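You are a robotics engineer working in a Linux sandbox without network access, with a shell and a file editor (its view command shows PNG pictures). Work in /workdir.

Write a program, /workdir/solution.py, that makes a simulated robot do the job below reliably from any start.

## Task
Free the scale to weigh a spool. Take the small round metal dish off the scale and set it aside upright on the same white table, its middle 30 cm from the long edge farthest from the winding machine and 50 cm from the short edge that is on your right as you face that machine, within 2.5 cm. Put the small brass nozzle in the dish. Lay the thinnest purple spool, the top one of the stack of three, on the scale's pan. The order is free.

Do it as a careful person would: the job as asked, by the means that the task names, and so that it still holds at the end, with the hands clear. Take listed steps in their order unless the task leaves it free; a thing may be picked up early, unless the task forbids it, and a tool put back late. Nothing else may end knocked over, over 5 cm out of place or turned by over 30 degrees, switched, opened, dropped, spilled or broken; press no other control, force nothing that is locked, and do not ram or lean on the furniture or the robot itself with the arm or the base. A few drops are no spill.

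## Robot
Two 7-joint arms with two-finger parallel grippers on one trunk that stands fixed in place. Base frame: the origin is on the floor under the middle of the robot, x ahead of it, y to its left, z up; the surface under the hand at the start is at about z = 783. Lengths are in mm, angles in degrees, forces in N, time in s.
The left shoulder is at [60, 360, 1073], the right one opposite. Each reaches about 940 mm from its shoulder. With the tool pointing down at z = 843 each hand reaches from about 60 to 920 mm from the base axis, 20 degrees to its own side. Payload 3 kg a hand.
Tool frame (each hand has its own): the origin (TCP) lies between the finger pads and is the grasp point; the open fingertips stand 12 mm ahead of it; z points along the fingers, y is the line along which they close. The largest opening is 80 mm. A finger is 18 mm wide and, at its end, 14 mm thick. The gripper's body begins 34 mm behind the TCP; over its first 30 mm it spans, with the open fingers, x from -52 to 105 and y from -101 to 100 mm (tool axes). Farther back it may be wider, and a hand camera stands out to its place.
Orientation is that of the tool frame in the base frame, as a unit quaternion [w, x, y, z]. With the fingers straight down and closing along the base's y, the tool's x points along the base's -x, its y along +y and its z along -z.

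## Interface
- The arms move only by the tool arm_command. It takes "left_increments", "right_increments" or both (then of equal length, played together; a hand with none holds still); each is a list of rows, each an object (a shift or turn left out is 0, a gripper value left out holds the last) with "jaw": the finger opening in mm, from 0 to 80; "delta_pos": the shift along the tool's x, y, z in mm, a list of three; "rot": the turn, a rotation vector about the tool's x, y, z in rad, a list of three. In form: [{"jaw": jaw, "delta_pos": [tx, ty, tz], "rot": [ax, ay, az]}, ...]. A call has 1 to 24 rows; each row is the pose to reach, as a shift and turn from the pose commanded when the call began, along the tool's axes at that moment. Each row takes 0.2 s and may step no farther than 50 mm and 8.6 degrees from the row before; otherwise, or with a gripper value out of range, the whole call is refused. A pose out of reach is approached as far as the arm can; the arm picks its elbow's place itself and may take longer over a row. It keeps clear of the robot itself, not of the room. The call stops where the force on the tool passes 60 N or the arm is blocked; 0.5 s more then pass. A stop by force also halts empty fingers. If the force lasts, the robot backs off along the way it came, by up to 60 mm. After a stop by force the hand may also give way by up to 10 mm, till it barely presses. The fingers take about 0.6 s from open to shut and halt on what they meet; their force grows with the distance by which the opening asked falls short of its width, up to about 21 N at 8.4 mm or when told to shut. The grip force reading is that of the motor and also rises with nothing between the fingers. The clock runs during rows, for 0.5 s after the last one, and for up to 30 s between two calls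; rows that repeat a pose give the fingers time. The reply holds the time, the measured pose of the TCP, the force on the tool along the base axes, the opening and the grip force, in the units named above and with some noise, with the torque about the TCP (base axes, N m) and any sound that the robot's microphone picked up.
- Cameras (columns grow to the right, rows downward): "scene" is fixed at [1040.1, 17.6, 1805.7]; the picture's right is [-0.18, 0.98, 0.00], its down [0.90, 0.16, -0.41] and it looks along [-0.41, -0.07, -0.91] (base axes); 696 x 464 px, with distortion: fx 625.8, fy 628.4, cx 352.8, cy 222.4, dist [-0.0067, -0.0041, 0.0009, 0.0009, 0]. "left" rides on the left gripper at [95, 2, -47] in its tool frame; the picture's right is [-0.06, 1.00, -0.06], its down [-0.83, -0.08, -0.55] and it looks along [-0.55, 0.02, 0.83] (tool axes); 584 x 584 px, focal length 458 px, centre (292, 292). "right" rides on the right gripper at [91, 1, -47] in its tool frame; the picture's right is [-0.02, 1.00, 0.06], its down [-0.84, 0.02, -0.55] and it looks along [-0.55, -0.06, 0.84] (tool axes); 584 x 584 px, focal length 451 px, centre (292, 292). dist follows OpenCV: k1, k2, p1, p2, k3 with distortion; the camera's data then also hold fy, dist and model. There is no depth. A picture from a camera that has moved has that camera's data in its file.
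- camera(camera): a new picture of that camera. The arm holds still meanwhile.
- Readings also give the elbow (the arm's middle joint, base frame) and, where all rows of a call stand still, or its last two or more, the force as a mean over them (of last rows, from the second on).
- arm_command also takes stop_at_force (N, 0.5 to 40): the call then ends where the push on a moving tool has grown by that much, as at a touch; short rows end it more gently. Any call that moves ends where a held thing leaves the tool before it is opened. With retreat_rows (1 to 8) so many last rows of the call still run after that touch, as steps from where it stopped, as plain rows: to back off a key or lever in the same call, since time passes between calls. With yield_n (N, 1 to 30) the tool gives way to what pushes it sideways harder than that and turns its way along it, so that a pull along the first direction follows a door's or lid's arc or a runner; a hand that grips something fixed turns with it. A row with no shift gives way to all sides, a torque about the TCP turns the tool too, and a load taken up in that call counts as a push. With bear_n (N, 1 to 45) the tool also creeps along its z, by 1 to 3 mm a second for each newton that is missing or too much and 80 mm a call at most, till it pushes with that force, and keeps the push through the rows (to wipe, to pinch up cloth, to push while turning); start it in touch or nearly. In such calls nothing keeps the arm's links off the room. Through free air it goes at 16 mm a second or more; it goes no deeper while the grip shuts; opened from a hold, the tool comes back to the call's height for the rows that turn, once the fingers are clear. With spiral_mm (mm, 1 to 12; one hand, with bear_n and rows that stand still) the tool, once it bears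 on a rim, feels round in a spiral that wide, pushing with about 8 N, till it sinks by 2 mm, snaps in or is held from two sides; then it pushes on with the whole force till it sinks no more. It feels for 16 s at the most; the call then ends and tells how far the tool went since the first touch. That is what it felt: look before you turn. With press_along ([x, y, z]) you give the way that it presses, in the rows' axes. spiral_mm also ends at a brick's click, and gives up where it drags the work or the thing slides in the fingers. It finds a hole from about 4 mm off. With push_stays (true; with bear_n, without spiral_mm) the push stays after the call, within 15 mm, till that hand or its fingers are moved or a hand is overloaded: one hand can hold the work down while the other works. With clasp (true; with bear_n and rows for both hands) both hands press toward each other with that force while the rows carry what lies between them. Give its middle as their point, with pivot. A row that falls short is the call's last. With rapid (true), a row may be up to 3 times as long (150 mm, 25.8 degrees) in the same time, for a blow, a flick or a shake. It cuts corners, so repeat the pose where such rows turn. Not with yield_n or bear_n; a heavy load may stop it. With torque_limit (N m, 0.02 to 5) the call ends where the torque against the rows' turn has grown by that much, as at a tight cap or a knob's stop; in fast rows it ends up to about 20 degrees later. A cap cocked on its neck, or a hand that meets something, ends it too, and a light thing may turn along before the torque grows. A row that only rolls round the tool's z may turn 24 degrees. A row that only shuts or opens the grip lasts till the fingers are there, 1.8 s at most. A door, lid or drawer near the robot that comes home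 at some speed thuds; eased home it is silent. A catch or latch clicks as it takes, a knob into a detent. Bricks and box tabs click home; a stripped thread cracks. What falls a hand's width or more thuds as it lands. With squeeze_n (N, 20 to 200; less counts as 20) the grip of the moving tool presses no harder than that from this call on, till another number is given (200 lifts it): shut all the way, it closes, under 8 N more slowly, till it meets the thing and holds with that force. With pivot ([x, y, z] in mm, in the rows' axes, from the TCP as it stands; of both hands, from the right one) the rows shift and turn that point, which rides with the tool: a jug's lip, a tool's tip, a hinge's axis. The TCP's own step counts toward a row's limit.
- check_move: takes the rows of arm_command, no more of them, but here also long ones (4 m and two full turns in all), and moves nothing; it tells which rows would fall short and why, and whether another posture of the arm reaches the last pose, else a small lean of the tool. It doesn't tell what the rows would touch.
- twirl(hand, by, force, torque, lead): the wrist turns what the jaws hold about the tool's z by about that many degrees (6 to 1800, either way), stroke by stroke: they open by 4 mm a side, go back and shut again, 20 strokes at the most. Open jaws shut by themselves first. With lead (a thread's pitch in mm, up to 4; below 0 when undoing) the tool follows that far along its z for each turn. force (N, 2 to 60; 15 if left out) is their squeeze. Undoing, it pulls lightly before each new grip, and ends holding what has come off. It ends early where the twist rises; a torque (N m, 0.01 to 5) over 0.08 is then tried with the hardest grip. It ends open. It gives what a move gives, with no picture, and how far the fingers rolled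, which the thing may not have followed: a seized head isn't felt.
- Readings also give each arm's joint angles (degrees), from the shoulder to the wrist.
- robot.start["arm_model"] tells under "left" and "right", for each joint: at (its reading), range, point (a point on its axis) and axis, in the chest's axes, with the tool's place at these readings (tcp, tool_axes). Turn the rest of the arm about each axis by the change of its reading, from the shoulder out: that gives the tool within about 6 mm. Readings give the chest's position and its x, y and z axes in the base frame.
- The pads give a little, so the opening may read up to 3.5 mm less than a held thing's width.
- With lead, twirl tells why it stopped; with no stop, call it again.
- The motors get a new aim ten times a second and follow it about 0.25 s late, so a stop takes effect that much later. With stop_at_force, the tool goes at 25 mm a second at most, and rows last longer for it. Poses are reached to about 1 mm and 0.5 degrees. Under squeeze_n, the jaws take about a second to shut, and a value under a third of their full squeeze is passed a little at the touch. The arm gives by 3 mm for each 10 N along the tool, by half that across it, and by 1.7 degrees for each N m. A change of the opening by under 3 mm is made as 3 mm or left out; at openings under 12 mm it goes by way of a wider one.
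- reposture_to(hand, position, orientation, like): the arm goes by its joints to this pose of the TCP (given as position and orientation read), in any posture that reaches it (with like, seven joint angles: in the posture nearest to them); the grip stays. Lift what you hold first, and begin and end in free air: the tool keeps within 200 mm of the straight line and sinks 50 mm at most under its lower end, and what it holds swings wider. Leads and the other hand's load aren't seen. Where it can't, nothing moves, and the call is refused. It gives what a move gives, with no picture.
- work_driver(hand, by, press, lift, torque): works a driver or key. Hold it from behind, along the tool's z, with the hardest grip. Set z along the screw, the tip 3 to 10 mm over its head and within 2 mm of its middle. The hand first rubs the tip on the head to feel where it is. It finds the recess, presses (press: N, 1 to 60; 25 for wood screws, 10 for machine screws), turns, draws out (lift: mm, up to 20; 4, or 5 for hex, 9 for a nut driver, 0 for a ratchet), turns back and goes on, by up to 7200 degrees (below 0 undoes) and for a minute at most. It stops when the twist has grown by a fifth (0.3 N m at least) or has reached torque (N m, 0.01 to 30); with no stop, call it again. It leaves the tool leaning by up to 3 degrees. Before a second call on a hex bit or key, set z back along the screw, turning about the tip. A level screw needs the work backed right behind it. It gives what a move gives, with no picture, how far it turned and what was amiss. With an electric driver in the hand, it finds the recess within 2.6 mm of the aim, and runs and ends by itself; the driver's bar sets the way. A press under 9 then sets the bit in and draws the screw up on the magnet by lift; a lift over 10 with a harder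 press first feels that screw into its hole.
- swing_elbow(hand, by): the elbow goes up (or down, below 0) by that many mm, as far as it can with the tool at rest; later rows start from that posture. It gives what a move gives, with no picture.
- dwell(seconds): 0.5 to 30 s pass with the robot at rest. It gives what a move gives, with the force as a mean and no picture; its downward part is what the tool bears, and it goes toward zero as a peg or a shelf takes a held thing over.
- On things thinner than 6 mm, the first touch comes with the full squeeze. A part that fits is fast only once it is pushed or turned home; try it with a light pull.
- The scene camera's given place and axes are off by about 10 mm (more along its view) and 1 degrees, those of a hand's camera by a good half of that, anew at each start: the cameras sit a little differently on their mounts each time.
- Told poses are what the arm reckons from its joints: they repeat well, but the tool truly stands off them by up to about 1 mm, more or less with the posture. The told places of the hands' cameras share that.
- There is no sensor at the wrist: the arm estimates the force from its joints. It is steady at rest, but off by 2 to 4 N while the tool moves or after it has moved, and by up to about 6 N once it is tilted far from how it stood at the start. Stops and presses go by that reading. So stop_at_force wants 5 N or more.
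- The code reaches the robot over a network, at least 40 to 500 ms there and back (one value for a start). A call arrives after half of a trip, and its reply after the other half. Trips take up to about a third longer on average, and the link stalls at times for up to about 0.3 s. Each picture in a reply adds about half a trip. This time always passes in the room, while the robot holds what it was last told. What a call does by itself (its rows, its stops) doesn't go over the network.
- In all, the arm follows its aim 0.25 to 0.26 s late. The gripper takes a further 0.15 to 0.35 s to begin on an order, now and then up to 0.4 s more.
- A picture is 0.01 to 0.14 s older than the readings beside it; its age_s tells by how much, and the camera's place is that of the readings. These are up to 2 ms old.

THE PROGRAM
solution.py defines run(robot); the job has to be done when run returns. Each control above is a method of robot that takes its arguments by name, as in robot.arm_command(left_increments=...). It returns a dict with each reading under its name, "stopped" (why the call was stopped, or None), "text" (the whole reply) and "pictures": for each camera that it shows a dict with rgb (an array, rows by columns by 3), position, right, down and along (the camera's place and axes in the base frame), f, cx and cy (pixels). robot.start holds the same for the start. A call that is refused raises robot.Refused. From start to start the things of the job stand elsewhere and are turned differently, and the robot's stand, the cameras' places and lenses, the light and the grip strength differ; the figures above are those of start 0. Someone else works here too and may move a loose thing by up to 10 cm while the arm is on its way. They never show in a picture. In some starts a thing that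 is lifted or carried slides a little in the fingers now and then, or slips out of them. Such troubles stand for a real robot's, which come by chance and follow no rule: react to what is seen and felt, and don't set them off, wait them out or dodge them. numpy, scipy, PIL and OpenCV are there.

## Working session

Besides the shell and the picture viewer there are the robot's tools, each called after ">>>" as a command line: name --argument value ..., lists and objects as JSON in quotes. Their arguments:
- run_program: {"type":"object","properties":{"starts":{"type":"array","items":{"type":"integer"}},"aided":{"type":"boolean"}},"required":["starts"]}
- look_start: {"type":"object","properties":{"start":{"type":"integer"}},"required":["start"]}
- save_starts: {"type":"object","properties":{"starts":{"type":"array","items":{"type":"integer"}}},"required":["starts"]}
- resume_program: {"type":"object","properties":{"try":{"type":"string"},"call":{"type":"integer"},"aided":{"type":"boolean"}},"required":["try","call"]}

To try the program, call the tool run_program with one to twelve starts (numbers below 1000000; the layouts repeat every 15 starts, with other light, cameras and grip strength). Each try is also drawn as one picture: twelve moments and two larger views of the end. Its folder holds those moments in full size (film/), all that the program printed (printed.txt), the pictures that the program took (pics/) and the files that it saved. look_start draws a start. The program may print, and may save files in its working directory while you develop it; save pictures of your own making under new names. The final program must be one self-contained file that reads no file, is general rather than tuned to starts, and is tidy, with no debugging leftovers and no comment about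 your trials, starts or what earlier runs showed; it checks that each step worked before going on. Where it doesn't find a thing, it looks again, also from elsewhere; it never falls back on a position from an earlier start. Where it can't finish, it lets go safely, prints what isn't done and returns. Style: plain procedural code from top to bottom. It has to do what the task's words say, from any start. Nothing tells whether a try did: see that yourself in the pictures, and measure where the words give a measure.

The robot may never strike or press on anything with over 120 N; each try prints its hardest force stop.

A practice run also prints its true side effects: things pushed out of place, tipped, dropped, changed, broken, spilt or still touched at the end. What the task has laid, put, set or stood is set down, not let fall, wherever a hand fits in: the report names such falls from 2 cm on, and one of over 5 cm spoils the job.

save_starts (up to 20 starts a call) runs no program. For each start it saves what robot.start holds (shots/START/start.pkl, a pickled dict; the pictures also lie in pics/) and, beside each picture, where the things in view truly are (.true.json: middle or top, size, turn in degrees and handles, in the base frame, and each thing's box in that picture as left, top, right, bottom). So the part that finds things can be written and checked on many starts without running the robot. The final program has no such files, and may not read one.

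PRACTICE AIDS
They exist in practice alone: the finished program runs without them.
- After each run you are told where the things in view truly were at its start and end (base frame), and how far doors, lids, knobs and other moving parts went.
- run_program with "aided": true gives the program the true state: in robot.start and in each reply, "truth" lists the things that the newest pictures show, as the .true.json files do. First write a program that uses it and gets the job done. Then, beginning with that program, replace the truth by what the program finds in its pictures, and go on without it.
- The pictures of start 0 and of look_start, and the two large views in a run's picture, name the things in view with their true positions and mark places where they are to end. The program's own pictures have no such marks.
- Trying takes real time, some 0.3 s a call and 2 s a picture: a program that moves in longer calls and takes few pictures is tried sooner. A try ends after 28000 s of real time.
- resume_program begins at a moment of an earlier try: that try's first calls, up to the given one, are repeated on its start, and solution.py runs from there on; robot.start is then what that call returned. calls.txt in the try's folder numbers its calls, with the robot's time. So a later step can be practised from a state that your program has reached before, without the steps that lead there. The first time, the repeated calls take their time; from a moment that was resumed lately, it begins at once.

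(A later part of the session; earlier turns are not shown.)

>>> resume_program --try "025_start2005" --call 100

```text
start 2005: the program ran to its end; ended at 189 s after 0 calls; force stops 0; side effects: nozzle is still touched; picture: runs/029_start2005/film.png
truly, at the start (base frame, mm): sample pan middle [833.0, 139.0, 891.0], turned 2.0 degrees; weighing table top top [709.0, -33.0, 786.0], turned -94.0 degrees; brass nozzle middle [905.0, -278.0, 802.0], turned -131.0 degrees; filament spool middle [614.0, 36.0, 921.0], turned 98.0 degrees; counting scale pan top [875.0, 96.0, 873.0], turned -14.0 degrees; filament spool middle [610.0, 36.0, 876.0], turned -165.0 degrees; filament spool middle [618.0, 40.0, 818.0], turned -108.0 degrees; cleaning rag middle [553.0, -231.0, 786.0], its own corners [[472.0, -126.0, 786.0], [489.0, -342.0, 786.0], [629.0, -334.0, 786.0], [611.0, -118.0, 786.0]], 100% lying open; work order middle [630.0, 378.0, 786.0], its own corners [[520.0, 444.0, 786.0], [531.0, 296.0, 786.0], [740.0, 312.0, 786.0], [729.0, 460.0, 787.0]], 100% lying open; filament spool middle [633.0, -525.0, 818.0], turned -94.0 degrees
truly, at the end (base frame, mm): sample pan middle [694.0, -178.0, 803.0], turned -27.0 degrees; weighing table top top [709.0, -33.0, 786.0], turned -94.0 degrees; brass nozzle middle [765.0, -217.0, 849.0], turned -135.0 degrees; filament spool middle [873.0, 97.0, 893.0], turned 97.0 degrees; counting scale pan top [875.0, 96.0, 873.0], turned -14.0 degrees; marker pen middle [854.0, -169.0, 795.0], turned 4.0 degrees; counting scale tare key middle [906.0, -66.0, 838.0], slid to -0.0 (shut 0.0, open 2.0); cleaning rag middle [553.0, -231.0, 786.0], its own corners [[472.0, -126.0, 786.0], [489.0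, -342.0, 786.0], [629.0, -334.0, 786.0], [611.0, -118.0, 786.0]], 100% lying open; filament spool middle [610.0, 36.0, 876.0], turned -165.0 degrees; filament spool middle [618.0, 40.0, 818.0], turned -108.0 degrees; counting scale middle [866.0, 61.0, 829.0], turned -14.0 degrees; filament spool middle [633.0, -525.0, 818.0], turned -94.0 degrees; line fifteen winder clamp lever middle [1108.0, -135.0, 960.0], turned to 0.0 degrees (shut 0.0, open 70.0); work order middle [630.0, 378.0, 786.0], its own corners [[520.0, 444.0, 786.0], [531.0, 296.0, 786.0], [740.0, 312.0, 786.0], [729.0, 460.0, 787.0]], 100% lying open
truly, parts that move: counting scale tare key slides from 0 (shut) to 2 (open) mm: -0 at the start, -0 to -0 on the way, -0 at the end; line fifteen winder clamp lever turns from 0 (shut) to 70 (open) degrees: 0 at the start, 0 to 0 on the way, 0 at the end
[763.4, -216.4, 846.9] 31.3 None
```

```bash
cd /workdir && cp final_v3.py solution.py && cmp solution.py runs/026_start541254/solution.py && echo restored
```

```text
restored
```

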